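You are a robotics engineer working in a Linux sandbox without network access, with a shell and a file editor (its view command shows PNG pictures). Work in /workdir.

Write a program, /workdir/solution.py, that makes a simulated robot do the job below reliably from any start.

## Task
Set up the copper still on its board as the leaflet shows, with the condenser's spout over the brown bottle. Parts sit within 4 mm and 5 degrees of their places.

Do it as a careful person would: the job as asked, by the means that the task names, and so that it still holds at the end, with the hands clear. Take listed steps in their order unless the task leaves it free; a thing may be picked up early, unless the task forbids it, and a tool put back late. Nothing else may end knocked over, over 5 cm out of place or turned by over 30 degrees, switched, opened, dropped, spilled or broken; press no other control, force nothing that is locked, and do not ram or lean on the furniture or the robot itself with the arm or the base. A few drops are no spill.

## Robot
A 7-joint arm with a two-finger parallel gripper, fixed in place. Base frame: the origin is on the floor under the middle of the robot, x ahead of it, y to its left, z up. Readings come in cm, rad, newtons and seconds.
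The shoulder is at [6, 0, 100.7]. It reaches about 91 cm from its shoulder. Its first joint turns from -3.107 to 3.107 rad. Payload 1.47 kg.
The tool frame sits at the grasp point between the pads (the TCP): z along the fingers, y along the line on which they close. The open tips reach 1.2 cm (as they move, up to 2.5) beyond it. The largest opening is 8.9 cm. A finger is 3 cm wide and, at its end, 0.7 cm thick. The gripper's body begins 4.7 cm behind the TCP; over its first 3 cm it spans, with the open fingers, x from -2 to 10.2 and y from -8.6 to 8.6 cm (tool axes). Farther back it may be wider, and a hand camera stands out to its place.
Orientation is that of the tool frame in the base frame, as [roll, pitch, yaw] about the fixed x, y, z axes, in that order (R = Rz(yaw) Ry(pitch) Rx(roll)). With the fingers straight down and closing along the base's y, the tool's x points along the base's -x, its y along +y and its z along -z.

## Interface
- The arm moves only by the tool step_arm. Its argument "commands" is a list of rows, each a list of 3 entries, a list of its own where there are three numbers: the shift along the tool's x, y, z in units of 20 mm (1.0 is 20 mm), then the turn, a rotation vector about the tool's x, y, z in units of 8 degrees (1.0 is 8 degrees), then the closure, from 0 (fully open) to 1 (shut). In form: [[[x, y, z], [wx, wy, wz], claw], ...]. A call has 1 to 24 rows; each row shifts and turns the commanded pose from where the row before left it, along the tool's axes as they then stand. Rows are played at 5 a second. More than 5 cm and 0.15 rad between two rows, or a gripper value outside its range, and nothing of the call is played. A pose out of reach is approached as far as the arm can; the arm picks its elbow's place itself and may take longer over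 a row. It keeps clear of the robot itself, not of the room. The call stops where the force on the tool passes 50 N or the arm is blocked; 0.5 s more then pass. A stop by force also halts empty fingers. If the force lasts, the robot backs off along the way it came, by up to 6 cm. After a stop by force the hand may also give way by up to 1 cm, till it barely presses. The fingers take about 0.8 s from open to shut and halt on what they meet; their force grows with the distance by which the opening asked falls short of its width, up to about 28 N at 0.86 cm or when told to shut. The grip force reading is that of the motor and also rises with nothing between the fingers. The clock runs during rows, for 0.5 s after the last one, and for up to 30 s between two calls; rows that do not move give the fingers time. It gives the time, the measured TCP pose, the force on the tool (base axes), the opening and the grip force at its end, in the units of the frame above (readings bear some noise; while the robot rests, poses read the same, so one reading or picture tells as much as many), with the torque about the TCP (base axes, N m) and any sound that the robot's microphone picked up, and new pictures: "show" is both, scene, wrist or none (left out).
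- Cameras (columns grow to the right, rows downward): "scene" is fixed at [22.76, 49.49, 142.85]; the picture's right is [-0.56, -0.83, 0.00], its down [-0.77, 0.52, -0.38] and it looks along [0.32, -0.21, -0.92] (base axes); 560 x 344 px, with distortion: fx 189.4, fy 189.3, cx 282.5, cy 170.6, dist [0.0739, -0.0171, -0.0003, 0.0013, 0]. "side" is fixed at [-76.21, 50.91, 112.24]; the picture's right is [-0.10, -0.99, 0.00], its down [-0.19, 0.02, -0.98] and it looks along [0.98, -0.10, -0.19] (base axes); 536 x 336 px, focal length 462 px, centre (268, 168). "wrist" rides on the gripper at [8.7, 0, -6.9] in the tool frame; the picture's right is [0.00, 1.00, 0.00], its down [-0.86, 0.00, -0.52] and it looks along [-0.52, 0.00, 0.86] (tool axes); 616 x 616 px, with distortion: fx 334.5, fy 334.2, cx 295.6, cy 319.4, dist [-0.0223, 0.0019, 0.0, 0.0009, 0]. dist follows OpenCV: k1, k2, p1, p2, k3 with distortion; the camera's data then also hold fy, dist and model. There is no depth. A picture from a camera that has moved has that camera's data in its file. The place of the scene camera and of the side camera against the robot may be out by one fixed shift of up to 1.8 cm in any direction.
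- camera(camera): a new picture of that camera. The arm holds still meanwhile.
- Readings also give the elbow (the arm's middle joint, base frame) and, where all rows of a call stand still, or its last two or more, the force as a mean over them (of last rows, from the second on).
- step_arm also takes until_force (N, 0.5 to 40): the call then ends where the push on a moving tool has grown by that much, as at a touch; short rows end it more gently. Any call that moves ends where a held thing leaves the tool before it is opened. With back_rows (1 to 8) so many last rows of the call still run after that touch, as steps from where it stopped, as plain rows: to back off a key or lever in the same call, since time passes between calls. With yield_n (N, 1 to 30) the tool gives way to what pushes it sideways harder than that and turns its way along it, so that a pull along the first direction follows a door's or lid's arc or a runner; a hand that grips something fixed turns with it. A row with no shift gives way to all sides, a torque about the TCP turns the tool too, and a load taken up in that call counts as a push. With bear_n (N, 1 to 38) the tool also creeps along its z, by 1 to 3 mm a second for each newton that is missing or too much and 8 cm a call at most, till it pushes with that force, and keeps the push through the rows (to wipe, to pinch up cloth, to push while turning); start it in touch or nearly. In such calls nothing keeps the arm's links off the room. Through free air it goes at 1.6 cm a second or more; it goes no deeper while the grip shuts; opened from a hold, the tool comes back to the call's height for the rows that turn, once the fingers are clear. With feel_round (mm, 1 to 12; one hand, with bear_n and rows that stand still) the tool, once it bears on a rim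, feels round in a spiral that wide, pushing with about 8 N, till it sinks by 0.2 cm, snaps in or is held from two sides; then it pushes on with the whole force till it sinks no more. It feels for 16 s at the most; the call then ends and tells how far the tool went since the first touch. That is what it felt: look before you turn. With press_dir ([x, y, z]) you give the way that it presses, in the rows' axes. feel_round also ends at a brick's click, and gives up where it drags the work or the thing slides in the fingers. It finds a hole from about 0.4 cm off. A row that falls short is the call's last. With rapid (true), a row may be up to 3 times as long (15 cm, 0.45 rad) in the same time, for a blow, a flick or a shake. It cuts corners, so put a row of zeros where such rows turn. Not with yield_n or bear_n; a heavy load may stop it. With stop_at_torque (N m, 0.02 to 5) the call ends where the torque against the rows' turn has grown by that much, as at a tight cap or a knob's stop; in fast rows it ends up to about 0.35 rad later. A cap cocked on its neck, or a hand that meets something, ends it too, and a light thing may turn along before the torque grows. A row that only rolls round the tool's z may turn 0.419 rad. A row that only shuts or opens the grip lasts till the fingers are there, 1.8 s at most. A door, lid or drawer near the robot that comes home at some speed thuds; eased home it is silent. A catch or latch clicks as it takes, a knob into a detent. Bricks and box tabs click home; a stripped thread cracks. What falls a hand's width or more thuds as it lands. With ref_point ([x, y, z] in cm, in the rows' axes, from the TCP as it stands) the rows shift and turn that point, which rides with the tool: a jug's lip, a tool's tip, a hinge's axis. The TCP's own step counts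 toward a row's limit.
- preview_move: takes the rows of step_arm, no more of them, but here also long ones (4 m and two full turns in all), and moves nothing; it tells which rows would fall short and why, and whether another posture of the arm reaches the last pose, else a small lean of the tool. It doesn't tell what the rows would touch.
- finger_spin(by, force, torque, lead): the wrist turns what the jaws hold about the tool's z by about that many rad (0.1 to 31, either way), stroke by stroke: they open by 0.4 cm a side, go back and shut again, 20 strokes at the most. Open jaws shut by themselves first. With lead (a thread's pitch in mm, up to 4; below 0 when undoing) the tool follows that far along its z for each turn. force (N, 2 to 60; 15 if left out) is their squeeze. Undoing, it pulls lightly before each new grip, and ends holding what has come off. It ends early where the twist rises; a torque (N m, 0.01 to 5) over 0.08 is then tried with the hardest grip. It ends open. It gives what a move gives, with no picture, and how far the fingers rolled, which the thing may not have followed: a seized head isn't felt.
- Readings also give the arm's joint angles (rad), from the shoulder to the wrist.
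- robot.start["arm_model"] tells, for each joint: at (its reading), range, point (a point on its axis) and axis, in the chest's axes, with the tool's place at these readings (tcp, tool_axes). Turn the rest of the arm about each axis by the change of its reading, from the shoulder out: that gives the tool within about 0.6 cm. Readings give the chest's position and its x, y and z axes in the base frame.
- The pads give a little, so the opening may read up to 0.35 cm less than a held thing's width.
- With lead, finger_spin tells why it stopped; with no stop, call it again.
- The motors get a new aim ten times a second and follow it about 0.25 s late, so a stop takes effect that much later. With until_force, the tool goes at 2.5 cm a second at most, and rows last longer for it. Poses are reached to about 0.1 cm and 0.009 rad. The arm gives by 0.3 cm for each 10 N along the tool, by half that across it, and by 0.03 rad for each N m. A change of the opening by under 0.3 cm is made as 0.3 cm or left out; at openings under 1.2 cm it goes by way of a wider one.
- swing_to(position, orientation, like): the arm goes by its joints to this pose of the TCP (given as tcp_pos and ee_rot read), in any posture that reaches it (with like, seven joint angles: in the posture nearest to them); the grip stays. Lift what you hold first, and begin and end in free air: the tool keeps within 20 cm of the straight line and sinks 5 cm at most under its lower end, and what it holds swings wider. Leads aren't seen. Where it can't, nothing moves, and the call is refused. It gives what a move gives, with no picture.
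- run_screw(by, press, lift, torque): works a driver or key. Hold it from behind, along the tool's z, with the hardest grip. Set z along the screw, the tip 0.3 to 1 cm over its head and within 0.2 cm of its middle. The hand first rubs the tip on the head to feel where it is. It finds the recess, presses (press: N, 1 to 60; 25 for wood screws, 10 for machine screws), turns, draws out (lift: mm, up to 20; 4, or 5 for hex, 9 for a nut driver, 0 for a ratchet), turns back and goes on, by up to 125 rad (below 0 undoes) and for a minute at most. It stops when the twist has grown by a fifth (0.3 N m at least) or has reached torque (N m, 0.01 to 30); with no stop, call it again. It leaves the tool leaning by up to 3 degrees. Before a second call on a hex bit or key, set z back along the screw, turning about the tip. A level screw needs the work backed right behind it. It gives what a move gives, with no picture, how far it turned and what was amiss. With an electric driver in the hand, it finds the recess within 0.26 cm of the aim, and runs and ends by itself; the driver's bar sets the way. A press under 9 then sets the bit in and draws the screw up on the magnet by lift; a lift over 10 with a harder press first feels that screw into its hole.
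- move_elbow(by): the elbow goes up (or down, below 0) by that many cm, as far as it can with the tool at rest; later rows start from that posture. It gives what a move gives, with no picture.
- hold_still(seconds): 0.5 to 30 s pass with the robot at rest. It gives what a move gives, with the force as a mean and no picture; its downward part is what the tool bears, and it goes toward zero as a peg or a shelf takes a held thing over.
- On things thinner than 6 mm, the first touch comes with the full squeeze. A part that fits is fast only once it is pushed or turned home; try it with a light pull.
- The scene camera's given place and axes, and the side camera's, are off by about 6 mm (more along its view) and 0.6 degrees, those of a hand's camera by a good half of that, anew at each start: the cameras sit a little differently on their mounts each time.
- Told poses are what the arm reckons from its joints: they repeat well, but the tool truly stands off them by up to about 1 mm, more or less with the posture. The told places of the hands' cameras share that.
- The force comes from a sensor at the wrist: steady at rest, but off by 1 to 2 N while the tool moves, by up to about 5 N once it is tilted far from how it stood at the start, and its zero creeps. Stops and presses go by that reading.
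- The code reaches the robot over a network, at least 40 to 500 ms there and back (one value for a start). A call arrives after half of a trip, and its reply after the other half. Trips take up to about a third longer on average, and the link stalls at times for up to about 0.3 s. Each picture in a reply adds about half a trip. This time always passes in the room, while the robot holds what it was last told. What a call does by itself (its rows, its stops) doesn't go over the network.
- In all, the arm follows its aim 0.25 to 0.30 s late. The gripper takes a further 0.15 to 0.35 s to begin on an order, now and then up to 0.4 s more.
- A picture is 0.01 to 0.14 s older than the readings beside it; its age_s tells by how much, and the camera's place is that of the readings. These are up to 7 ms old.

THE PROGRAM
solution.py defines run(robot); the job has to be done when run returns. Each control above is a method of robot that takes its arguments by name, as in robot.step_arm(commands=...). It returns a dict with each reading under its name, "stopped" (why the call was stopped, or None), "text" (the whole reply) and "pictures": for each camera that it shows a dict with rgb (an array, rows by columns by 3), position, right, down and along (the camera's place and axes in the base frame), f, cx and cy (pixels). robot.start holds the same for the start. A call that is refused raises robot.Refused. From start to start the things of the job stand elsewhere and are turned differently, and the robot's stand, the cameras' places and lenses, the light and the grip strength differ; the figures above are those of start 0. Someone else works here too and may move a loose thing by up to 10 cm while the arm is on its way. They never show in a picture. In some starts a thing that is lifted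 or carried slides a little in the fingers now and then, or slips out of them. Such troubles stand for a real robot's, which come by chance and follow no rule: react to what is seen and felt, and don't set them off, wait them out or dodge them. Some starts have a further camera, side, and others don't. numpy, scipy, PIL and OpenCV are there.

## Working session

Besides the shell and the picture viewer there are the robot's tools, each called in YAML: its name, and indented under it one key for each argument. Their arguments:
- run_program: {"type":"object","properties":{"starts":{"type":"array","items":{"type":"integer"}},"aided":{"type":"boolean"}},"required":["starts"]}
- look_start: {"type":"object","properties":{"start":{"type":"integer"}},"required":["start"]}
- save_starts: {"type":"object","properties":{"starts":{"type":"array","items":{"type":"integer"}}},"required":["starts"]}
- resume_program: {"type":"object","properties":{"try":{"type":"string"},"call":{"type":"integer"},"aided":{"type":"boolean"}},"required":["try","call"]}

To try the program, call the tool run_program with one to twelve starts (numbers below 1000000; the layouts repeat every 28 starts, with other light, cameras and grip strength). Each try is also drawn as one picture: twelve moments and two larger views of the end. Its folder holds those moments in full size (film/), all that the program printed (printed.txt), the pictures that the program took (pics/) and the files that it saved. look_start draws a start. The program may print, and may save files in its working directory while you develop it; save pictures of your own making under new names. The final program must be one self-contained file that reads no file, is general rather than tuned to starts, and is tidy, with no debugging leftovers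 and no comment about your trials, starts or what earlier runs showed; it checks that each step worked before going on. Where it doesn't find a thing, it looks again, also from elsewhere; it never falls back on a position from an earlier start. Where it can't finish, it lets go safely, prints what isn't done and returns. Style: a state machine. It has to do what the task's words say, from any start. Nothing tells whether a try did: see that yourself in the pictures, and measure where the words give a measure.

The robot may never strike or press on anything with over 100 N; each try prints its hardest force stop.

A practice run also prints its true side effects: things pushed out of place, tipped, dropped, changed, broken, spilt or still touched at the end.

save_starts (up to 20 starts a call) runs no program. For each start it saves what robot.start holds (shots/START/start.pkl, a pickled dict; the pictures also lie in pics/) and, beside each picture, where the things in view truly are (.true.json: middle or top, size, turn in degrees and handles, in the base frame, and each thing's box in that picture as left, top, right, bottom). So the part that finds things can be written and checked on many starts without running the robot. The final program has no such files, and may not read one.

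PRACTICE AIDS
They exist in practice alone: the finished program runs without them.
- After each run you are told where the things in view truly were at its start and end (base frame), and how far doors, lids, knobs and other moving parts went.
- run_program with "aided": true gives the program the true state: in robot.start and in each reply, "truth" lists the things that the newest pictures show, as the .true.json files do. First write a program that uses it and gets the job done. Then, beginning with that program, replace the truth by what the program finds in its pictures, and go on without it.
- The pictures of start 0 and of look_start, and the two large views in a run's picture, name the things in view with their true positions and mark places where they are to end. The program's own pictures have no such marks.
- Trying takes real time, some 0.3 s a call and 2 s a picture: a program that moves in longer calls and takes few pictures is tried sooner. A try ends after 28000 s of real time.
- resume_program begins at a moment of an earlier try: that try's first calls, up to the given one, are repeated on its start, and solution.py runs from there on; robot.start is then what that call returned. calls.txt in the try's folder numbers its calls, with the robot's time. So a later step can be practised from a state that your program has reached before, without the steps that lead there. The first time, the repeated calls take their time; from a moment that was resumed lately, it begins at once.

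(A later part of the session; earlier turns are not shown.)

View /workdir/view/a.jpg

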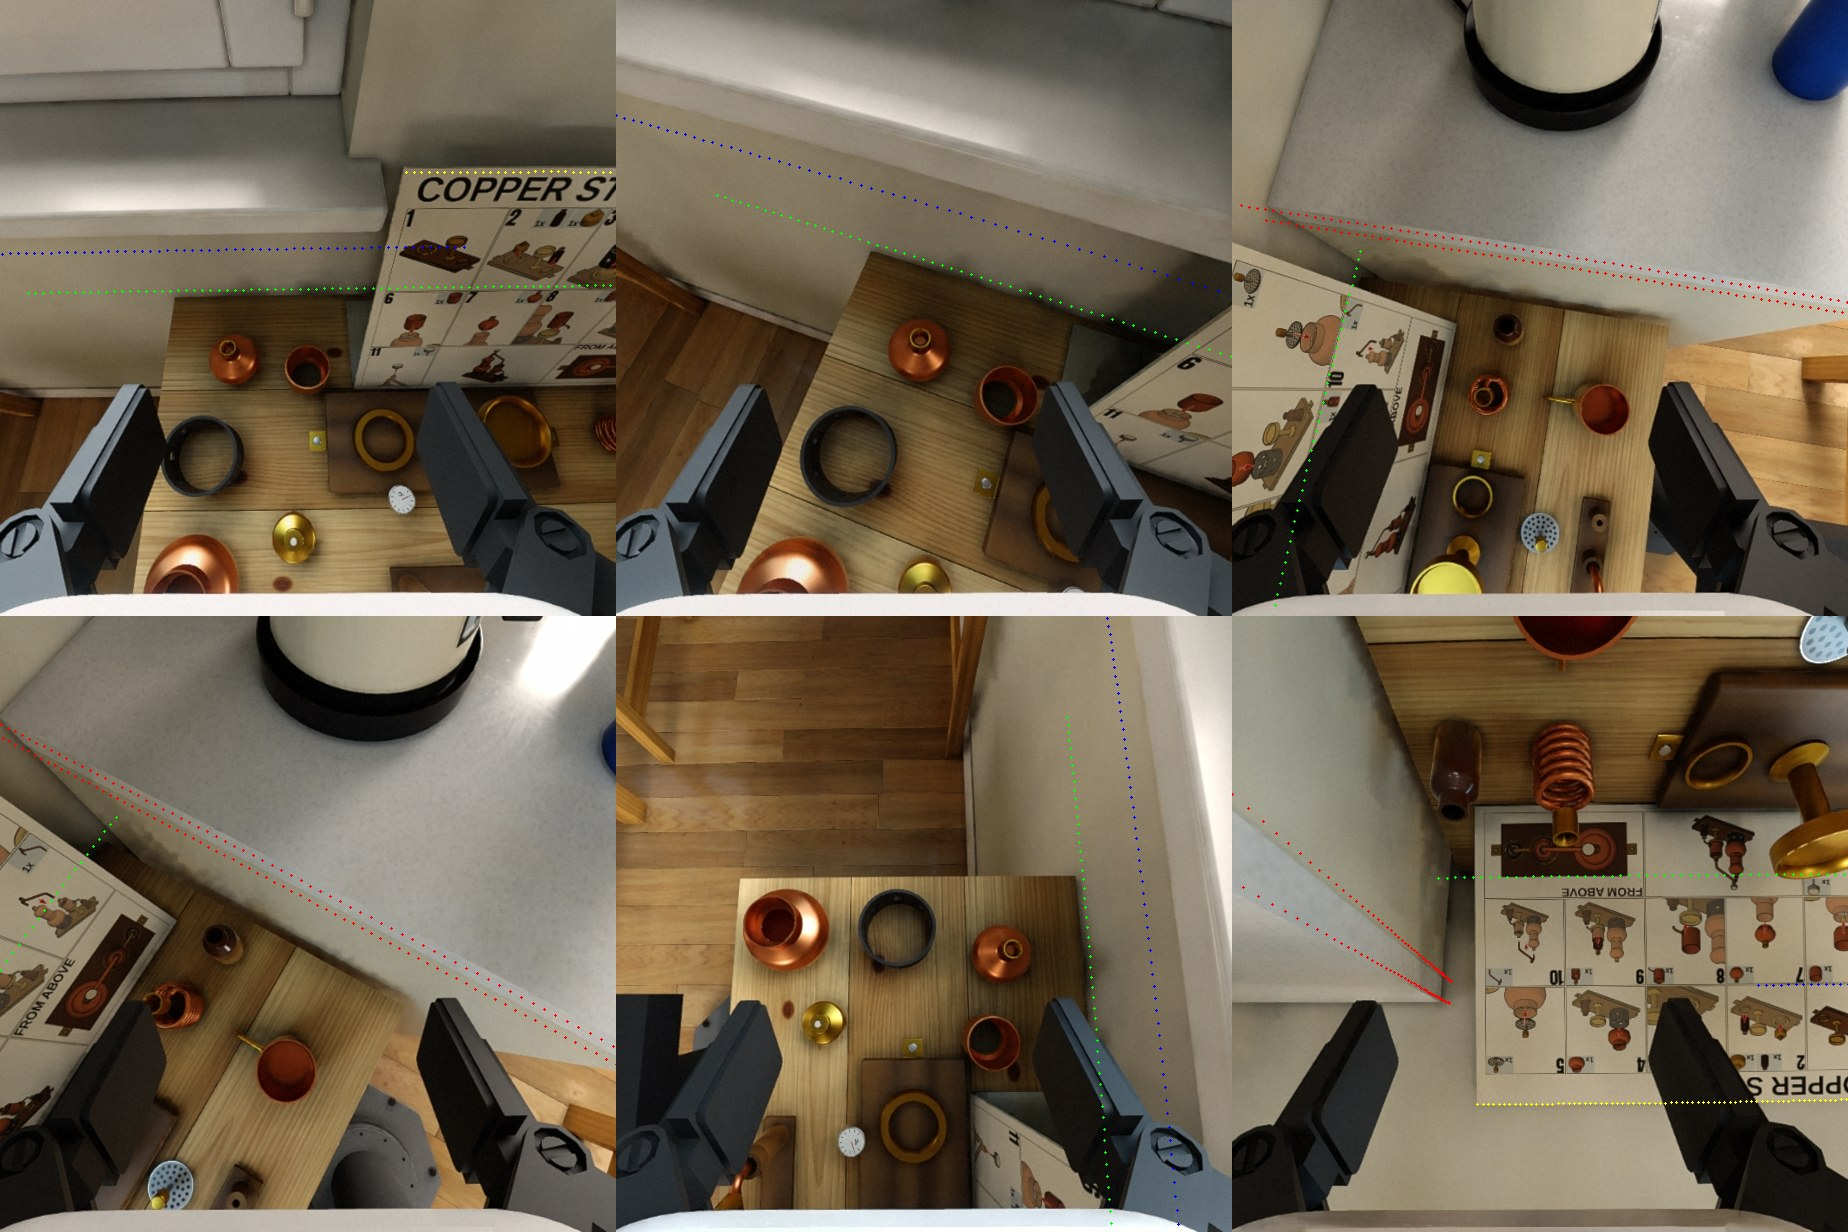

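```bash
cd /workdir; ls; ls src tools runs; wc -l src/*; cat src/10_geometry.py
```

```text
pics
runs
shots
solution.py
src
start0
tools
view
runs:
002_start1
004_start1
005_start1
006_start1
007_start1

src:
10_geometry.py
20_kit.py
30_camera.py
40_fit.py
60_arm.py

tools:
base.py
cam.py
corr1.npy
dev.py
dims.py
fit1.py
rect.py
summ.py
  274 src/10_geometry.py
   57 src/20_kit.py
  125 src/30_camera.py
   70 src/40_fit.py
  122 src/60_arm.py
  648 total
import itertools
from dataclasses import dataclass, field

import cv2
import numpy as np
from scipy.interpolate import CubicSpline
from scipy.optimize import least_squares
from scipy.spatial import ConvexHull
from scipy.spatial.transform import Rotation

# ---------------------------------------------------------------------------
# Geometry (cm and rad throughout)
# ---------------------------------------------------------------------------

UP = np.array([0.0, 0.0, 1.0])
rad = np.radians


def vec(*values):
    return np.array(values, float)


def norm(v):
    return np.sqrt(np.einsum("...i,...i->...", v, v))


def unit(v):
    return v / np.maximum(norm(v), 1e-9)[..., None]


def wrap(angle):
    return (angle + np.pi) % (2 * np.pi) - np.pi


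def rotation(vector):
    return cv2.Rodrigues(np.asarray(vector, float))[0]


def angle_between(a, b):
    return float(np.arctan2(norm(np.cross(a, b)), a @ b))


def turn_onto(a, b):
    """The least rotation that takes direction a to direction b."""
    axis = np.cross(a, b)
    if norm(axis) < 1e-6:
        axis = np.cross(a, vec(0.6, 0.8, 0.1))
    return rotation(unit(axis) * angle_between(a, b))


def level(heading, length=1.0):
    return length * vec(np.cos(heading), np.sin(heading), 0.0)


class Pose:
    def __init__(self, p=(0, 0, 0), R=None):
        self.p = np.array(p, float)
        self.R = np.eye(3) if R is None else np.array(R, float)

    @staticmethod
    def upright(p, yaw=0.0):
        return Pose(p, rotation(UP * yaw))

    def __call__(self, points):
        return np.asarray(points, float) @ self.R.T + self.p

    def __matmul__(self, other):
        return Pose(self(other.p), self.R @ other.R)

    def local(self, points):
        return (np.asarray(points, float) - self.p) @ self.R

    def inverse(self):
        return Pose(-self.p @ self.R, self.R.T)

    def shifted(self, by):
        return Pose(self.p + by, self.R)

    def turned(self, R, about):
        return Pose(about + R @ (self.p - about), R @ self.R)

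    @property
    def axis(self):
        return self.R[:, 2]

    @property
    def yaw(self):
        return float(np.arctan2(self.R[1, 0], self.R[0, 0]))

    @property
    def lean(self):
        return angle_between(self.axis, UP)


def subdivide(points, spacing):
    """A polyline with points added so that no piece is longer than spacing."""
    points = np.asarray(points, float)
    pieces = [np.linspace(a, b, int(np.ceil(norm(b - a) / spacing - 1e-6)), endpoint=False)
              for a, b in zip(points, points[1:])]
    return np.vstack(pieces + [points[-1:]])


def curve(*points):
    """A smooth line through the points."""
    points = np.array(points, float)
    length = np.r_[0, np.cumsum(norm(np.diff(points, axis=0)))]
    return list(CubicSpline(length, points)(np.linspace(0, length[-1], int(length[-1] / 0.3) + 2)))


def circles(rings, spacing):
    """Points round (radius, height) rings: the ring of each, and its way out and along."""
    counts = np.clip((2 * np.pi * rings[:, 0] / spacing).astype(int), 12, 72) * (rings[:, 0] > 0.05)
    ring = np.repeat(np.arange(len(rings)), counts)
    phi = np.concatenate([np.arange(n) * 2 * np.pi / max(n, 1) for n in counts])
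    out = np.c_[np.cos(phi), np.sin(phi), 0 * phi]
    return out * rings[ring, :1] + UP * rings[ring, 1:], ring, out, np.cross(UP, out)


class Lathe:
    """A solid of revolution about z. Its (radius, height) outline runs up the outside."""

    CELL = 0.025

    def __init__(self, material, outline, at=(0, 0, 0)):
        self.material, self.at = material, vec(*at)
        outline = np.array(outline, float)
        self.ring = subdivide(np.vstack([outline, outline[:1]]), 0.35)[:-1]
        step = np.roll(self.ring, -1, 0) - self.ring
        self.middle, self.way = self.ring + step / 2, unit(step)
        self.normal = self.way[:, ::-1] * [1, -1]
        self.corner = np.sum(self.way * np.roll(self.way, 1, 0), 1) < np.cos(rad(33))
        self.rim = circles(self.ring, 0.3)
        reach, low, high = outline[:, 0].max(), outline[:, 1].min(), outline[:, 1].max()
        self.box = self.at + [[-reach, -reach, low], [reach, reach, high]]
        self.origin = vec(0, low - 2)
        solid = np.zeros((int((high - low + 4) / self.CELL), int((reach + 2) / self.CELL)), np.uint8)
        cv2.fillPoly(solid, [np.round((outline - self.origin) / self.CELL).astype(np.int32)], 1)
        self.field = self.CELL * (cv2.distanceTransform(1 - solid, cv2.DIST_L2, 5)
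                                  - np.maximum(cv2.distanceTransform(solid, cv2.DIST_L2, 5) - 1, 0))

    def distance(self, points):
        q = points - self.at
        cell = np.stack([np.hypot(q[..., 0], q[..., 1]), q[..., 2] - self.origin[1]], -1) / self.CELL
        inside = np.clip(cell, 0, np.array(self.field.shape[::-1]) - 1)
        index = (inside + 0.5).astype(int)
        return self.field[index[..., 1], index[..., 0]] + norm(cell - inside) * self.CELL

    def contour(self, eye):
        """Points and tangents of the rims and of the outline seen from eye."""
        eye = eye - self.at
        points, ring, out, along = self.rim
        offset = self.normal[:, 1] * (eye[2] - self.middle[:, 1]) - self.normal[:, 0] * self.middle[:, 0]
        toward = out @ eye
        after = self.normal[ring, 0] * toward + offset[ring] > 0
        before = self.normal[ring - 1, 0] * toward + offset[ring - 1] > 0
        shown = np.where(self.corner[ring], after | before, after != before)
        cosine = -offset / np.maximum(self.normal[:, 0] * np.hypot(eye[0], eye[1]), 1e-6)
        side = np.tile(np.flatnonzero((np.abs(cosine) < 1) & (self.normal[:, 0] > 0.2)), 2)
        phi = np.arctan2(eye[1], eye[0]) + np.arccos(cosine[side]) * np.repeat([1, -1], len(side) // 2)
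        out = np.c_[np.cos(phi), np.sin(phi), 0 * phi]
        limb = out * self.middle[side, :1] + UP * self.middle[side, 1:]
        return (np.vstack([points[shown], limb]) + self.at,
                np.vstack([along[shown], out * self.way[side, :1] + UP * self.way[side, 1:]]))

    def surface(self):
        points, ring, out, _ = circles(self.middle[::2], 0.7)
        normal = self.normal[::2][ring]
        return points + self.at, out * normal[:, :1] + UP * normal[:, 1:]


class Tube:
    """A round bar along a polyline."""

    def __init__(self, material, radius, line):
        self.material, self.radius, self.line = material, radius, np.array(line, float)
        dense = subdivide(self.line, 0.3)
        self.middle, self.way = (dense[1:] + dense[:-1]) / 2, unit(np.diff(dense, axis=0))
        self.box = np.array([self.line.min(0) - radius, self.line.max(0) + radius])

    def distance(self, points):
        start, step = self.line[:-1], np.diff(self.line, axis=0)
        q = points[..., None, :] - start
        share = np.clip(np.sum(q * step, -1) / np.sum(step * step, -1), 0, 1)
        return norm(q - share[..., None] * step).min(-1) - self.radius

    def contour(self, eye):
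        across = unit(np.cross(self.way, eye - self.middle)) * self.radius
        return np.vstack([self.middle + across, self.middle - across]), np.vstack([self.way] * 2)

    def surface(self):
        middle, way = self.middle[::2], self.way[::2]
        u = unit(np.cross(way, vec(0.01, 1, 0)))
        normal = np.vstack([np.cos(a) * u + np.sin(a) * np.cross(way, u) for a in np.arange(6) * np.pi / 3])
        return np.tile(middle, (6, 1)) + self.radius * normal, normal


class Block:
    """A box between two corners."""

    def __init__(self, material, low, high, spacing=0.6):
        self.material, self.box, self.spacing = material, np.sort(np.array([low, high], float), 0), spacing

    def distance(self, points):
        q = np.abs(points - self.box.mean(0)) - (self.box[1] - self.box[0]) / 2
        return norm(np.maximum(q, 0)) + np.minimum(q.max(-1), 0)

    def ticks(self, axis, spacing):
        edges = np.linspace(*self.box[:, axis], int(np.ceil(np.ptp(self.box[:, axis]) / spacing)) + 1)
        return (edges[1:] + edges[:-1]) / 2

    def contour(self, eye):
        lines = [np.array(list(itertools.product(
            *[self.ticks(k, self.spacing) if k == axis else self.box[:, k] for k in range(3)])))
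            for axis in range(3)]
        return np.vstack(lines), np.repeat(np.eye(3), [len(line) for line in lines], 0)

    def surface(self):
        faces = [np.array(list(itertools.product(
            *[[self.box[end, k]] if k == axis else self.ticks(k, 2 * self.spacing) for k in range(3)])))
            for end in range(2) for axis in range(3)]
        return np.vstack(faces), np.repeat(np.vstack([-np.eye(3), np.eye(3)]), [len(f) for f in faces], 0)


class Shape:
    """A rigid thing made of solids."""

    def __init__(self, *solids):
        self.solids = solids
        corners = np.vstack([solid.box for solid in solids])
        self.bounds = Block(None, corners.min(0), corners.max(0))
        self.centre = self.bounds.box.mean(0)
        self.height = self.bounds.box[1, 2]
        skins = [solid.surface() for solid in solids]
        points, normals = (np.vstack(column) for column in zip(*skins))
        materials = np.repeat([solid.material for solid in solids], [len(skin[0]) for skin in skins])
        bare = self.distance(points + 0.08 * normals) > 0.02
        self.skin, self.normals, self.materials = points[bare], normals[bare], materials[bare]

    def distance(self, points, within=0.3):
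        """Signed distance to the surface, cut off at within."""
        flat = points.reshape(-1, 3)
        result = np.full(len(flat), float(within))
        for solid in self.solids:
            near = np.flatnonzero(((flat > solid.box[0] - within) & (flat < solid.box[1] + within)).all(1))
            if len(near):
                result[near] = np.minimum(result[near], solid.distance(flat[near]))
        return result.reshape(points.shape[:-1])

    def hides(self, points, eye):
        """Which points this shape covers as seen from eye."""
        ray = unit(eye - points)
        with np.errstate(divide="ignore", invalid="ignore"):
            crossing = (self.bounds.box[:, None] - points) / ray
        enter = np.maximum(np.nanmax(crossing.min(0), 1), 0.1)
        leave = np.minimum(np.nanmin(crossing.max(0), 1), norm(eye - points))
        through = np.flatnonzero(leave > enter)
        hidden = np.zeros(len(points), bool)
        if len(through):
            steps = enter[through, None] + (leave - enter)[through, None] * np.linspace(0, 1, 40) ** 1.4
            probes = points[through, None] + steps[..., None] * ray[through, None]
            hidden[through] = self.distance(probes, 0.0).min(1) < -0.04
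        return hidden

    def contour(self, eye):
        points, tangents = (np.vstack(column) for column in zip(*[s.contour(eye) for s in self.solids]))
        shown = ~self.hides(points, eye) & (self.distance(points, 0.0) > -0.04)
        return points[shown], tangents[shown]

    def face(self, eye):
        """Surface points seen from eye: place, material and the area each shows."""
        area = np.sum(self.normals * unit(eye - self.skin), 1)
        front = np.flatnonzero(area > 0.25)
        front = front[~self.hides(self.skin[front], eye)]
        return self.skin[front], self.materials[front], area[front]
```

```bash
cd /workdir; cat src/20_kit.py src/30_camera.py
```

```text
# ---------------------------------------------------------------------------
# The kit. Each shape has its origin in the middle of its foot and z up.
# ---------------------------------------------------------------------------

WOOD, WALNUT, COPPER, BRASS, IRON, GLASS, STEEL = range(7)


def rod(material, radius, low, high, at=(0, 0, 0)):
    return Lathe(material, [(0, low), (radius, low), (radius, high), (0, high)], at)


def sleeve(material, outer, inner, low, high, at=(0, 0, 0)):
    return Lathe(material, [(inner, low), (outer, low), (outer, high), (inner, high)], at)


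BURNER = Shape(
    Lathe(BRASS, [(0, 0), (2.42, 0), (2.42, 1.9), (2.32, 2.12), (1.06, 2.6), (1.06, 3.38), (0, 3.38)]),
    rod(STEEL, 0.32, 3.38, 4.22))
BOTTLE = Shape(
    Lathe(GLASS, [(0, 0), (1.85, 0), (1.85, 4.95), (1.07, 6.15), (1.07, 7.2), (0.83, 7.2), (0.83, 3), (0, 3)]))
STOVE = Shape(sleeve(IRON, 4.3, 3.95, 0, 5.6))
POT = Shape(
    Lathe(COPPER, [(0, 0), (3.7, 0), (3.7, 0.6),
                   *curve((4.3, 0.6), (4.8, 1.8), (4.93, 2.8), (4.45, 4.5), (2.83, 5.85)),
                   (2.83, 7.8), (2.62, 7.8), (2.55, 6.0), (1.92, 6.0), (1.92, 5.6), (4.4, 3.5), (0, 0.4)]))
SIEVE = Shape(rod(STEEL, 2.4, 0, 0.2), rod(STEEL, 0.28, 0.2, 2.25), rod(BRASS, 0.68, 2.25, 3.58))
COLUMN = Shape(
    sleeve(BRASS, 2.39, 2.03, 0, 1.0),
    Lathe(COPPER, [(2.03, 1.0), (2.8, 1.0), (2.82, 5.2), (2.64, 5.2), (2.52, 4.7), (2.52, 1.2), (2.03, 1.2)]))
HEAD = Shape(
    rod(BRASS, 2.4, 0, 1.0),
    Lathe(COPPER, [(0, 1), *curve((2.86, 1), (3.3, 1.8), (3.45, 2.55), (3.02, 3.65), (2.02, 4.42), (1.04, 5.13)),
                   (0.97, 5.62), (0, 5.62)]),
    Lathe(BRASS, [(0, 5.62), (0.96, 5.62), (0.96, 7.22), (0.83, 7.22), (0.64, 6.8), (0.64, 5.7), (0, 5.7)]))
CUP = Shape(
    Lathe(COPPER, [(0, 0), (2.89, 0), (2.89, 6.6), (2.68, 6.6), (2.63, 0.4), (0, 0.4)]),
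    Tube(BRASS, 0.3, [(2.9, 0, 1.8), (6.0, 0, 1.3), (6.7, 0, 0.9), (6.75, 0, 0.3)]))
COIL = Shape(
    sleeve(COPPER, 2.4, 1.82, 0, 5.5),
    Lathe(BRASS, [(0, 6.9), (0.96, 6.9), (0.96, 9.02), (0.83, 9.02), (0.64, 8.6), (0.64, 7.4), (0, 7.4)]))
PIPE = Shape(
    Tube(COPPER, 0.52, [(0, 0, 5.3), (0, 0, 8.6), (0.2, 0, 9.15), (0.7, 0, 9.4), (1.3, 0, 9.3), (10.8, 0, 5.8),
                        (11.4, 0, 5.4), (11.6, 0, 4.8), (11.6, 0, 0.5)]),
    Lathe(BRASS, [(0, 9.45), (0.78, 9.45), (0.78, 11.78), (0.48, 11.78), (0.3, 11.4), (0.3, 9.6), (0, 9.6)],
          at=(1.55, 0, 0)))
DIAL = Shape(rod(STEEL, 0.2, 0, 2.5), rod(STEEL, 1.48, 2.5, 3.68))

# The board's frame: origin under its middle, y along it to the burner's ring, x to the leaflet.
BURNER_SEAT, CUP_SEAT, BOTTLE_SEAT = vec(0, 7.4, 1.6), vec(0, -4.2, 9.6), vec(0, -11.2, 1.6)
BOARD = Shape(
    Block(WALNUT, (-6.0, -14, 0), (6.0, 14, 1.6), 1.0),
    Lathe(BRASS, [(2.58, 0), (3.81, 0), (3.81, 0.38), (3.62, 0.72), (2.8, 0.72), (2.58, 0.38)], BURNER_SEAT),
    Lathe(BRASS, [(2.0, 0), (2.34, 0), (2.34, 0.72), (2.17, 0.72), (2.0, 0.35)], BOTTLE_SEAT),
    Lathe(BRASS, [(0, -8), (2.0, -8), (2.0, -7.62), (0.88, -6.85), (0.88, -0.5), (3.5, -0.5), (3.5, 1.1),
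                  (3.3, 1.1), (3.05, 0.5), (3.05, 0), (0, 0)], CUP_SEAT))


# ---------------------------------------------------------------------------
# Pictures
# ---------------------------------------------------------------------------

BINS = 12


def sample(image, uv):
    """Values of an image between its pixels; uv has rows and columns of (u, v)."""
    return cv2.remap(image, uv.astype(np.float32), None, cv2.INTER_LINEAR, borderMode=cv2.BORDER_REPLICATE)


def finger_reach(width):
    """How far the finger tips stand beyond the TCP: they swing on links as they shut."""
    return float(np.sqrt(5.5 ** 2 - (width / 2 - 0.89) ** 2) - 3.0)


class Mount:
    """How far the wrist camera truly sits from where it is said to be."""

    def __init__(self):
        self.error = np.zeros(6)

    def correct(self, told):
        return told @ Pose(self.error[3:], rotation(self.error[:3]))


class View:
    """One picture of the wrist camera."""

    def __init__(self, picture, tool, width, mount):
        self.rgb = np.ascontiguousarray(picture["rgb"])
        u, _, vt = np.linalg.svd(np.array([picture["right"], picture["down"], picture["along"]], float).T)
        self.told = Pose(picture["position"], u @ vt)
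        self.K = np.array([[picture["f"], 0, picture["cx"]],
                           [0, picture.get("fy", picture["f"]), picture["cy"]], [0, 0, 1]], float)
        self.dist = np.array(picture.get("dist", np.zeros(5)), float)
        self.tool, self.width, self.mount = tool, width, mount
        self.maps = {}
        self.update()
        self.free = self.beside_hand()

    def update(self):
        self.pose = self.mount.correct(self.told)

    def project(self, points):
        c = self.pose.local(points)
        depth = np.maximum(c[..., 2], 0.5)
        x, y = np.clip(c[..., 0] / depth, -2, 2), np.clip(c[..., 1] / depth, -2, 2)
        k1, k2, p1, p2 = self.dist[:4]
        r2 = x * x + y * y
        gain = 1 + r2 * (k1 + k2 * r2)
        u = self.K[0, 0] * (x * gain + 2 * p1 * x * y + p2 * (r2 + 2 * x * x)) + self.K[0, 2]
        v = self.K[1, 1] * (y * gain + p1 * (r2 + 2 * y * y) + 2 * p2 * x * y) + self.K[1, 2]
        return np.stack([np.where(c[..., 2] > 0.5, u, -1e3), v], -1)

    def rays(self, uv):
        """Lines of sight through pixels, in the camera's axes."""
        flat = cv2.undistortPoints(np.asarray(uv, float).reshape(-1, 1, 2), self.K, self.dist).reshape(-1, 2)
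        return np.c_[flat, np.ones(len(flat))]

    def beside_hand(self):
        """The pixels that the hand leaves free."""
        free = np.zeros(self.rgb.shape[:2], np.uint8)
        free[3:-3, 3:-3] = 1
        half, tip = self.width / 2, finger_reach(self.width)
        covers = [[(x, y, z) for x in (-2, 2.1) for y in (-5, 5) for z in (-6.5, -4.4)]]
        for side in (-1, 1):
            covers.append([(x, side * (half + y), tip - z) for x in (-1.55, 1.55)
                           for y, z in ((-0.05, -0.1), (0.75, -0.1), (1.15, 1.8), (1.15, 4), (-0.05, 4))])
            covers.append([(x, side * (half + y), tip - z) for x in (-1.9, 1.9)
                           for y, z in ((0, 3.8), (1.4, 3.8), (4, 6.3), (-1.5, 7.3))])
        for cover in covers:
            cv2.fillConvexPoly(free, cv2.convexHull(self.project(self.tool(cover)).astype(np.int32)), 0)
        return cv2.erode(free, np.ones((5, 5), np.uint8)).astype(bool)

    def pixel(self, uv):
        """Flat index of the nearest pixel."""
        rows, columns = self.free.shape
        return (np.clip(uv[..., 1] + 0.5, 0, rows - 1).astype(np.int32) * columns
                + np.clip(uv[..., 0] + 0.5, 0, columns - 1).astype(np.int32))

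    def shows(self, uv):
        return self.free.ravel()[self.pixel(uv)]

    def gradients(self):
        """Colour gradients along u and v, as shares of the brightness nearby."""
        if "gradients" not in self.maps:
            image = cv2.GaussianBlur(self.rgb.astype(np.float32), (0, 0), 0.8)
            light = cv2.GaussianBlur(image.mean(2), (0, 0), 5)[..., None] + 30
            self.maps["gradients"] = [cv2.Sobel(image, cv2.CV_32F, *order) / (8 * light)
                                      for order in ((1, 0), (0, 1))]
        return self.maps["gradients"]

    def edges(self):
        """For each of BINS directions, how much more of an edge each pixel is than its surroundings."""
        if "edges" not in self.maps:
            gu, gv = self.gradients()
            uu, vv, uv = (cv2.GaussianBlur((a * b).sum(2), (0, 0), 0.8) for a, b in ((gu, gu), (gv, gv), (gu, gv)))
            strength = np.hypot(uu - vv, 2 * uv)
            direction = np.arctan2(2 * uv, uu - vv)
            strength = strength / (strength + 0.04 ** 2) * self.free
            layers = []
            for k in range(BINS):
                layer = strength * np.maximum(np.cos(direction - np.float32(2 * np.pi * k / BINS)), 0) ** 3
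                layer = (layer - cv2.blur(layer, (21, 21))) * self.free
                layers.append(np.clip(127 * layer, -127, 127).astype(np.int8).ravel())
            self.maps["edges"] = np.array(layers)
        return self.maps["edges"]

    def nearest_edge(self, uv, normal, reach):
        """Offset along the normal to the likeliest edge within reach pixels, and how clear it is."""
        steps = np.arange(-reach - 1, reach + 1.01, 0.5)
        line = uv[:, None] + steps[:, None] * normal[:, None]
        gu, gv = (sample(g, line) for g in self.gradients())
        nu, nv = normal[:, :1, None], normal[:, 1:, None]
        across, along = np.sum((gu * nu + gv * nv) ** 2, 2), np.sum((gv * nu - gu * nv) ** 2, 2)
        profile = np.sqrt(across) * (across / (across + along + 1e-12)) ** 2
        left, centre, right = profile[:, :-2], profile[:, 1:-1], profile[:, 2:]
        clear = centre / (centre + 0.04) * ((centre >= left) & (centre > right))
        best = np.arange(len(uv)), np.argmax(clear * np.exp(-(steps[1:-1] / reach) ** 2), 1)
        bend = np.minimum(left[best] - 2 * centre[best] + right[best], -1e-9)
        return steps[1:-1][best[1]] + np.clip(0.25 * (left[best] - right[best]) / bend, -0.5, 0.5), clear[best]
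```

```bash
cd /workdir; cat src/40_fit.py src/60_arm.py tools/dev.py tools/cam.py
```

```text
# ---------------------------------------------------------------------------
# Fitting shapes to pictures
# ---------------------------------------------------------------------------

@dataclass
class Thing:
    shape: Shape
    pose: Pose

    @property
    def centre(self):
        return self.pose(self.shape.centre)

    def hides(self, points, eye):
        return self.shape.hides(self.pose.local(points), self.pose.local(eye))

    def distance(self, points, within):
        return self.shape.distance(self.pose.local(points), within)


def in_sight(view, points, others):
    seen = view.shows(view.project(points))
    for other in others:
        if seen.any():
            seen[seen] = ~other.hides(points[seen], view.pose.p)
    return seen


def visible_contour(view, thing, others=()):
    """The contour points that the view should show, in the thing's frame, and their normals in the picture."""
    points, tangents = thing.shape.contour(thing.pose.local(view.pose.p))
    seen = in_sight(view, thing.pose(points), others)
    points, tangents = points[seen], tangents[seen]
    along = unit(view.project(thing.pose(points + 0.02 * tangents)) - view.project(thing.pose(points)))
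    return points, along[:, ::-1] * [1, -1]


def moved(pose, change, pivot):
    """A pose shifted by change[:3] and turned about pivot by change[3:]."""
    return pose.turned(rotation(change[3:]), pivot).shifted(change[:3])


def refine(thing, views, slack, others=(), reaches=(5, 3, 3, 2, 2), axes=np.eye(3)):
    """Draw a thing's contour onto the edges nearby.

    slack tells how far it may shift along and turn about each of the axes."""
    spread = np.kron(np.eye(2), axes) * np.asarray(slack, float)
    contours = [(view, *visible_contour(view, thing, others)) for view in views]
    contours = [c for c in contours if len(c[1]) >= 8]
    amount, pose = np.zeros(6), thing.pose
    for reach in reaches if contours else ():
        rows, offsets, weights = [], [], []
        for view, points, normal in contours:
            placed = pose(points)
            uv = view.project(placed)
            offset, clear = view.nearest_edge(uv, normal, reach)
            push = np.stack([np.sum((view.project(placed + 0.01 * e) - uv) * normal, 1) for e in np.eye(3)], 1) / 0.01
            rows.append(np.c_[push, np.cross(placed - thing.centre, push)] @ spread)
            offsets.append(offset)
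            weights.append(clear ** 2)
        rows, offsets, weights = np.vstack(rows), np.concatenate(offsets), np.concatenate(weights)
        step = np.zeros(6)
        for _ in range(4):
            trust = 0.3 * weights / (1 + ((offsets - rows @ step) / (0.35 * reach)) ** 2)
            step = np.linalg.solve(rows.T @ (rows * trust[:, None]) + np.eye(6), rows.T @ (trust * offsets) - amount)
        amount += step
        pose = moved(thing.pose, spread @ amount, thing.centre)
    return Thing(thing.shape, pose)


# ---------------------------------------------------------------------------
# The arm
# ---------------------------------------------------------------------------

OPEN = 8.87
FINGERS_DOWN = np.diag([1.0, -1.0, -1.0])


def hand_pose(point, heading, tilt=0.0):
    """The camera's side of the hand faces heading, and the fingers lean that way by tilt."""
    return Pose(point, rotation(UP * heading) @ rotation(vec(0, -tilt, 0)) @ FINGERS_DOWN)


def heading_of(pose):
    return Pose(R=turn_onto(pose.axis, -UP) @ pose.R).yaw


class Kinematics:
    """The arm's joints, with the elbow kept straight above the line to the wrist."""

    MOVING = [0, 1, 3, 4, 5, 6]

    def __init__(self, start):
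        model = start["arm_model"]
        chest = Pose(start["chest position"], np.array(start["chest axes"]).T)
        self.at, self.range = np.array(model["at"]), np.array(model["range"])
        self.points = chest(model["point"])
        self.axes = unit(np.array(model["axis"]) @ chest.R.T)
        self.tool = chest @ Pose(model["tcp"], np.array(model["tool_axes"]).T)
        self.shoulder = self.points[1]
        self.stretch = norm(self.points[3] - self.shoulder) + norm(self.points[5] - self.points[3])

    def azimuth(self, point):
        return np.arctan2(point[..., 1] - self.shoulder[1], point[..., 0] - self.shoulder[0])

    def forward(self, joints):
        """For rows of joint angles: the TCP, the tool's axes, and each joint's point and axis."""
        R, p = np.tile(np.eye(3), (len(joints), 1, 1)), np.zeros((len(joints), 3))
        points, axes = [], []
        for point, axis, angle in zip(self.points, self.axes, (joints - self.at).T):
            points.append(R @ point + p)
            axes.append(R @ axis)
            K = np.cross(np.eye(3), axis)
            R = R @ (np.eye(3) + np.sin(angle)[:, None, None] * K + (1 - np.cos(angle))[:, None, None] * (K @ K))
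            p = points[-1] - R @ point
        return R @ self.tool.p + p, R @ self.tool.R, np.stack(points, 1), np.stack(axes, 1)

    def solve(self, places, frames):
        """Joint angles for tool poses, and by how much (cm) each is within comfortable reach."""
        joints = np.tile(vec(0, 0.3, 0, 1.8, 0, 1.3, 0), (len(places), 1))
        joints[:, 0] = self.azimuth(places - 25 * frames[:, :, 2])
        joints[:, 6] = wrap(joints[:, 0] - np.arctan2(frames[:, 0, 1], -frames[:, 1, 1]))
        for _ in range(14):
            p, R, points, axes = self.forward(joints)
            miss = np.c_[places - p, 20 * Rotation.from_matrix(frames @ R.transpose(0, 2, 1)).as_rotvec()]
            J = np.concatenate([np.cross(axes, p[:, None] - points), 20 * axes], 2)[:, self.MOVING]
            step = np.linalg.solve(J @ J.transpose(0, 2, 1) + np.eye(6), J @ miss[..., None])[..., 0]
            joints[:, self.MOVING] += step * np.minimum(1, 0.5 / np.abs(step).max(1, initial=1e-9))[:, None]
        joints[:, 6] = wrap(joints[:, 6])
        spare = np.minimum.reduce([
            self.stretch - norm(points[:, 5] - self.shoulder) - 0.5,
            20 * (np.minimum(joints - self.range[:, 0], self.range[:, 1] - joints).min(1) - 0.15),
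            20 * (joints[:, 5] - 0.3),
            20 * (1.5 - np.abs(joints[:, 4]))])
        return joints, np.where(norm(miss) < 0.1, spare, -1.0), points, axes

    def between(self, a, b, spacing=3.0, turning=0.12):
        """Poses on the straight way from a to b, turning the way round that the last joint allows."""
        bearing = self.azimuth(a.p), self.azimuth(b.p)
        twist = (wrap(heading_of(b) - bearing[1]) + wrap(bearing[1] - bearing[0])
                 - wrap(heading_of(a) - bearing[0]))
        if norm(b.p - a.p) < 15 and abs(wrap(twist)) < 0.3:
            twist = wrap(twist)
        count = int(np.ceil(max(norm(b.p - a.p) / spacing,
                                np.hypot(twist, angle_between(a.axis, b.axis)) / turning, 1e-6)))
        return [Pose(a.p + s * (b.p - a.p),
                     turn_onto(-UP, unit(a.axis + s * (b.axis - a.axis)))
                     @ hand_pose(UP, heading_of(a) + s * twist).R)
                for s in np.arange(1, count + 1) / count]


class Arm:
    """Sends moves to the robot and keeps its last readings."""

    def __init__(self, robot):
        self.robot, self.kin, self.mount = robot, Kinematics(robot.start), Mount()
        self.read(robot.start)
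        self.aim = self.pose
        self.opening = OPEN

    def read(self, reply):
        self.reply = reply
        self.pose = Pose(reply["tcp_pos"], Rotation.from_euler("xyz", reply["ee_rot"]).as_matrix())
        self.width = reply["grip_width"]
        self.force = vec(*reply["wrist_force"])
        self.joints = vec(*reply["joint angles"])
        if reply["stopped"]:
            self.aim = self.pose
        return not reply["stopped"]

    def follow(self, poses, **options):
        """Go through the poses; False if the robot stopped short."""
        claw = float(np.clip(1 - self.opening / OPEN, 0, 1))
        for first in range(0, len(poses), 24):
            rows = []
            for pose in poses[first:first + 24]:
                step = self.aim.inverse() @ pose
                rows.append([(step.p / 2).tolist(), (Rotation.from_matrix(step.R).as_rotvec() / rad(8)).tolist(), claw])
                self.aim = pose
            if not self.read(self.robot.step_arm(commands=rows, **options)):
                return False
        return True

    def grip(self, opening):
        self.opening = float(np.clip(opening, 0, OPEN))
        return self.follow([self.aim])

    def look(self):
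        picture = self.robot.camera(camera="wrist")["pictures"]["wrist"]
        return View(picture, self.pose, self.width, self.mount)
import glob, pickle, sys, os, time, json
import numpy as np
np.set_printoptions(precision=2,suppress=True,linewidth=170)
for _f in sorted(glob.glob('/workdir/src/[0-8]*.py')): exec(compile(open(_f).read(),_f,'exec'))
def views1():
    m=Mount(); m.error=np.load('/workdir/tools/corr1.npy'); V=[]
    for f in sorted(glob.glob('/workdir/runs/006_start1/v_*.pkl'))+sorted(glob.glob('/workdir/runs/005_start1/v_*.pkl')):
        d=pickle.load(open(f,'rb')); w=[6.69,4.41,2.2,0][len(V)-24] if d['tag']=='claw' else 8.87
        v=View(d['pic'],Pose(d['pos'],Rotation.from_euler('xyz',d['rot']).as_matrix()),w,m); v.tag=d['tag']; V.append(v)
    return V
def overlay(v,things,size=300,centre=None,half=None,col=(0,255,0),gamma=0.8):
    P=[v.project(p(s.contour(p.local(v.pose.p))[0])) for s,p in things]; A=np.vstack(P) if P else np.zeros((1,2))
    c=(A.max(0)+A.min(0))/2 if centre is None else np.array(centre,float); h=max(np.ptp(A,axis=0).max()/2*1.15+4,12) if half is None else half
    k=size/(2*h); M=np.array([[-k,0,size/2+k*c[0]],[0,-k,size/2+k*c[1]]])
    im=cv2.warpAffine(v.rgb[:,:,::-1].copy(),M,(size,size),flags=cv2.INTER_CUBIC); im=(255*(im/255.)**gamma).astype(np.uint8)
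    for q in P:
        for u,ok in zip(q@M[:,:2].T+M[:,2],v.shows(q)):
            if abs(u).max()<5000: cv2.circle(im,tuple((u*16).round().astype(int).tolist()),14,col if ok else (0,0,255),-1,cv2.LINE_AA,4)
    return im
def sheet(ims,n,path='/workdir/view/a.jpg'):
    ims=list(ims)
    while len(ims)%n: ims.append(ims[0]*0)
    cv2.imwrite(path,np.vstack([np.hstack(ims[i:i+n]) for i in range(0,len(ims),n)]),[1,90])
def label(im,t):
    cv2.putText(im,str(t),(3,14),0,0.45,(0,0,0),3); cv2.putText(im,str(t),(3,14),0,0.45,(0,255,255),1); return im
import numpy as np, cv2, pickle, glob
from scipy.spatial.transform import Rotation as Rot
from scipy.optimize import least_squares
class View:
    def __init__(s,pic,corr=np.zeros(6)):
        s.rgb=pic['rgb']; s.p0=np.array(pic['position'],float)
        R=np.array([pic['right'],pic['down'],pic['along']],float).T
        u,_,vt=np.linalg.svd(R); s.R0=u@vt
        s.K=np.array([[pic['f'],0,pic['cx']],[0,pic.get('fy',pic['f']),pic['cy']],[0,0,1]])
        s.dist=np.array(pic.get('dist',np.zeros(5)),float); s.set(corr)
    def set(s,c): s.R=s.R0@Rot.from_rotvec(c[:3]).as_matrix(); s.p=s.p0+s.R0@c[3:6]
    def proj(s,X):
        c=(np.asarray(X,float)-s.p)@s.R; z=np.maximum(c[...,2],1e-3); x=c[...,0]/z; y=c[...,1]/z
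        k1,k2,p1,p2,_=s.dist; r2=x*x+y*y; g=1+k1*r2+k2*r2*r2
        return np.stack([s.K[0,0]*(x*g+2*p1*x*y+p2*(r2+2*x*x))+s.K[0,2],s.K[1,1]*(y*g+p1*(r2+2*y*y)+2*p2*x*y)+s.K[1,2]],-1)
    def norm(s,uv):
        n=cv2.undistortPoints(np.asarray(uv,float).reshape(-1,1,2),s.K,s.dist).reshape(-1,2); return np.c_[n,np.ones(len(n))]
    def ray(s,uv): return s.norm(uv)@s.R.T
    def hit(s,uv,z):
        d=s.ray(uv); return s.p+d*((z-s.p[2])/d[:,2])[:,None]
def feats(v):
    g=cv2.cvtColor(v.rgb,cv2.COLOR_RGB2GRAY)
    m=np.full(g.shape,255,np.uint8); m[570:]=0; m[365:,:190]=0; m[365:,400:]=0
    k,d=cv2.SIFT_create(1500,contrastThreshold=0.015,enable_precise_upscale=True).detectAndCompute(g,m)
    return v.norm([q.pt for q in k]),d
def pairs(V):
    F=[feats(v) for v in V]; out=[]; bf=cv2.BFMatcher()
    for i in range(len(V)):
        for j in range(i):
            if np.linalg.norm(V[i].p0-V[j].p0)<3: continue
            m=[(a.queryIdx,a.trainIdx) for a,b in bf.knnMatch(F[i][1],F[j][1],k=2) if a.distance<0.75*b.distance]
            if len(m)<8: continue
            m=np.array(m); out.append((i,j,F[i][0][m[:,0]],F[j][0][m[:,1]]))
    return out
def epi(V,P):
    r=[]
    for i,j,a,b in P:
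        A=a@V[i].R.T; B=b@V[j].R.T; t=V[j].p-V[i].p
        la=np.cross(t,B)@V[i].R; lb=np.cross(t,A)@V[j].R
        r.append(np.sum(a*la,1)/np.sqrt(np.sum(la[:,:2]**2,1)+np.sum(lb[:,:2]**2,1))*334)
    return r
def calib(V,P):
    x=np.zeros(6)
    def f(x,P):
        for v in V: v.set(x)
        return np.r_[np.concatenate(epi(V,P)),x[:3]/0.006,x[3:]/0.3]
    for gate,sc in((12,2),(3,0.7),(1.5,0.4)):
        f(x,P); Q=[(i,j,a[abs(r)<gate],b[abs(r)<gate]) for (i,j,a,b),r in zip(P,epi(V,P)) if (abs(r)<gate).sum()>=8]
        s=least_squares(f,x,args=(Q,),loss='cauchy',f_scale=sc,x_scale=[.01]*3+[.3]*3); x=s.x
    r=f(x,Q); return x,len(r),np.sqrt(np.mean(r**2)),Q
def load(pat):
    out=[]
    for f in sorted(glob.glob(pat)):
        d=pickle.load(open(f,'rb')); v=View(d['pic']); v.tag=d['tag']; v.d=d; out.append(v)
    return out
```

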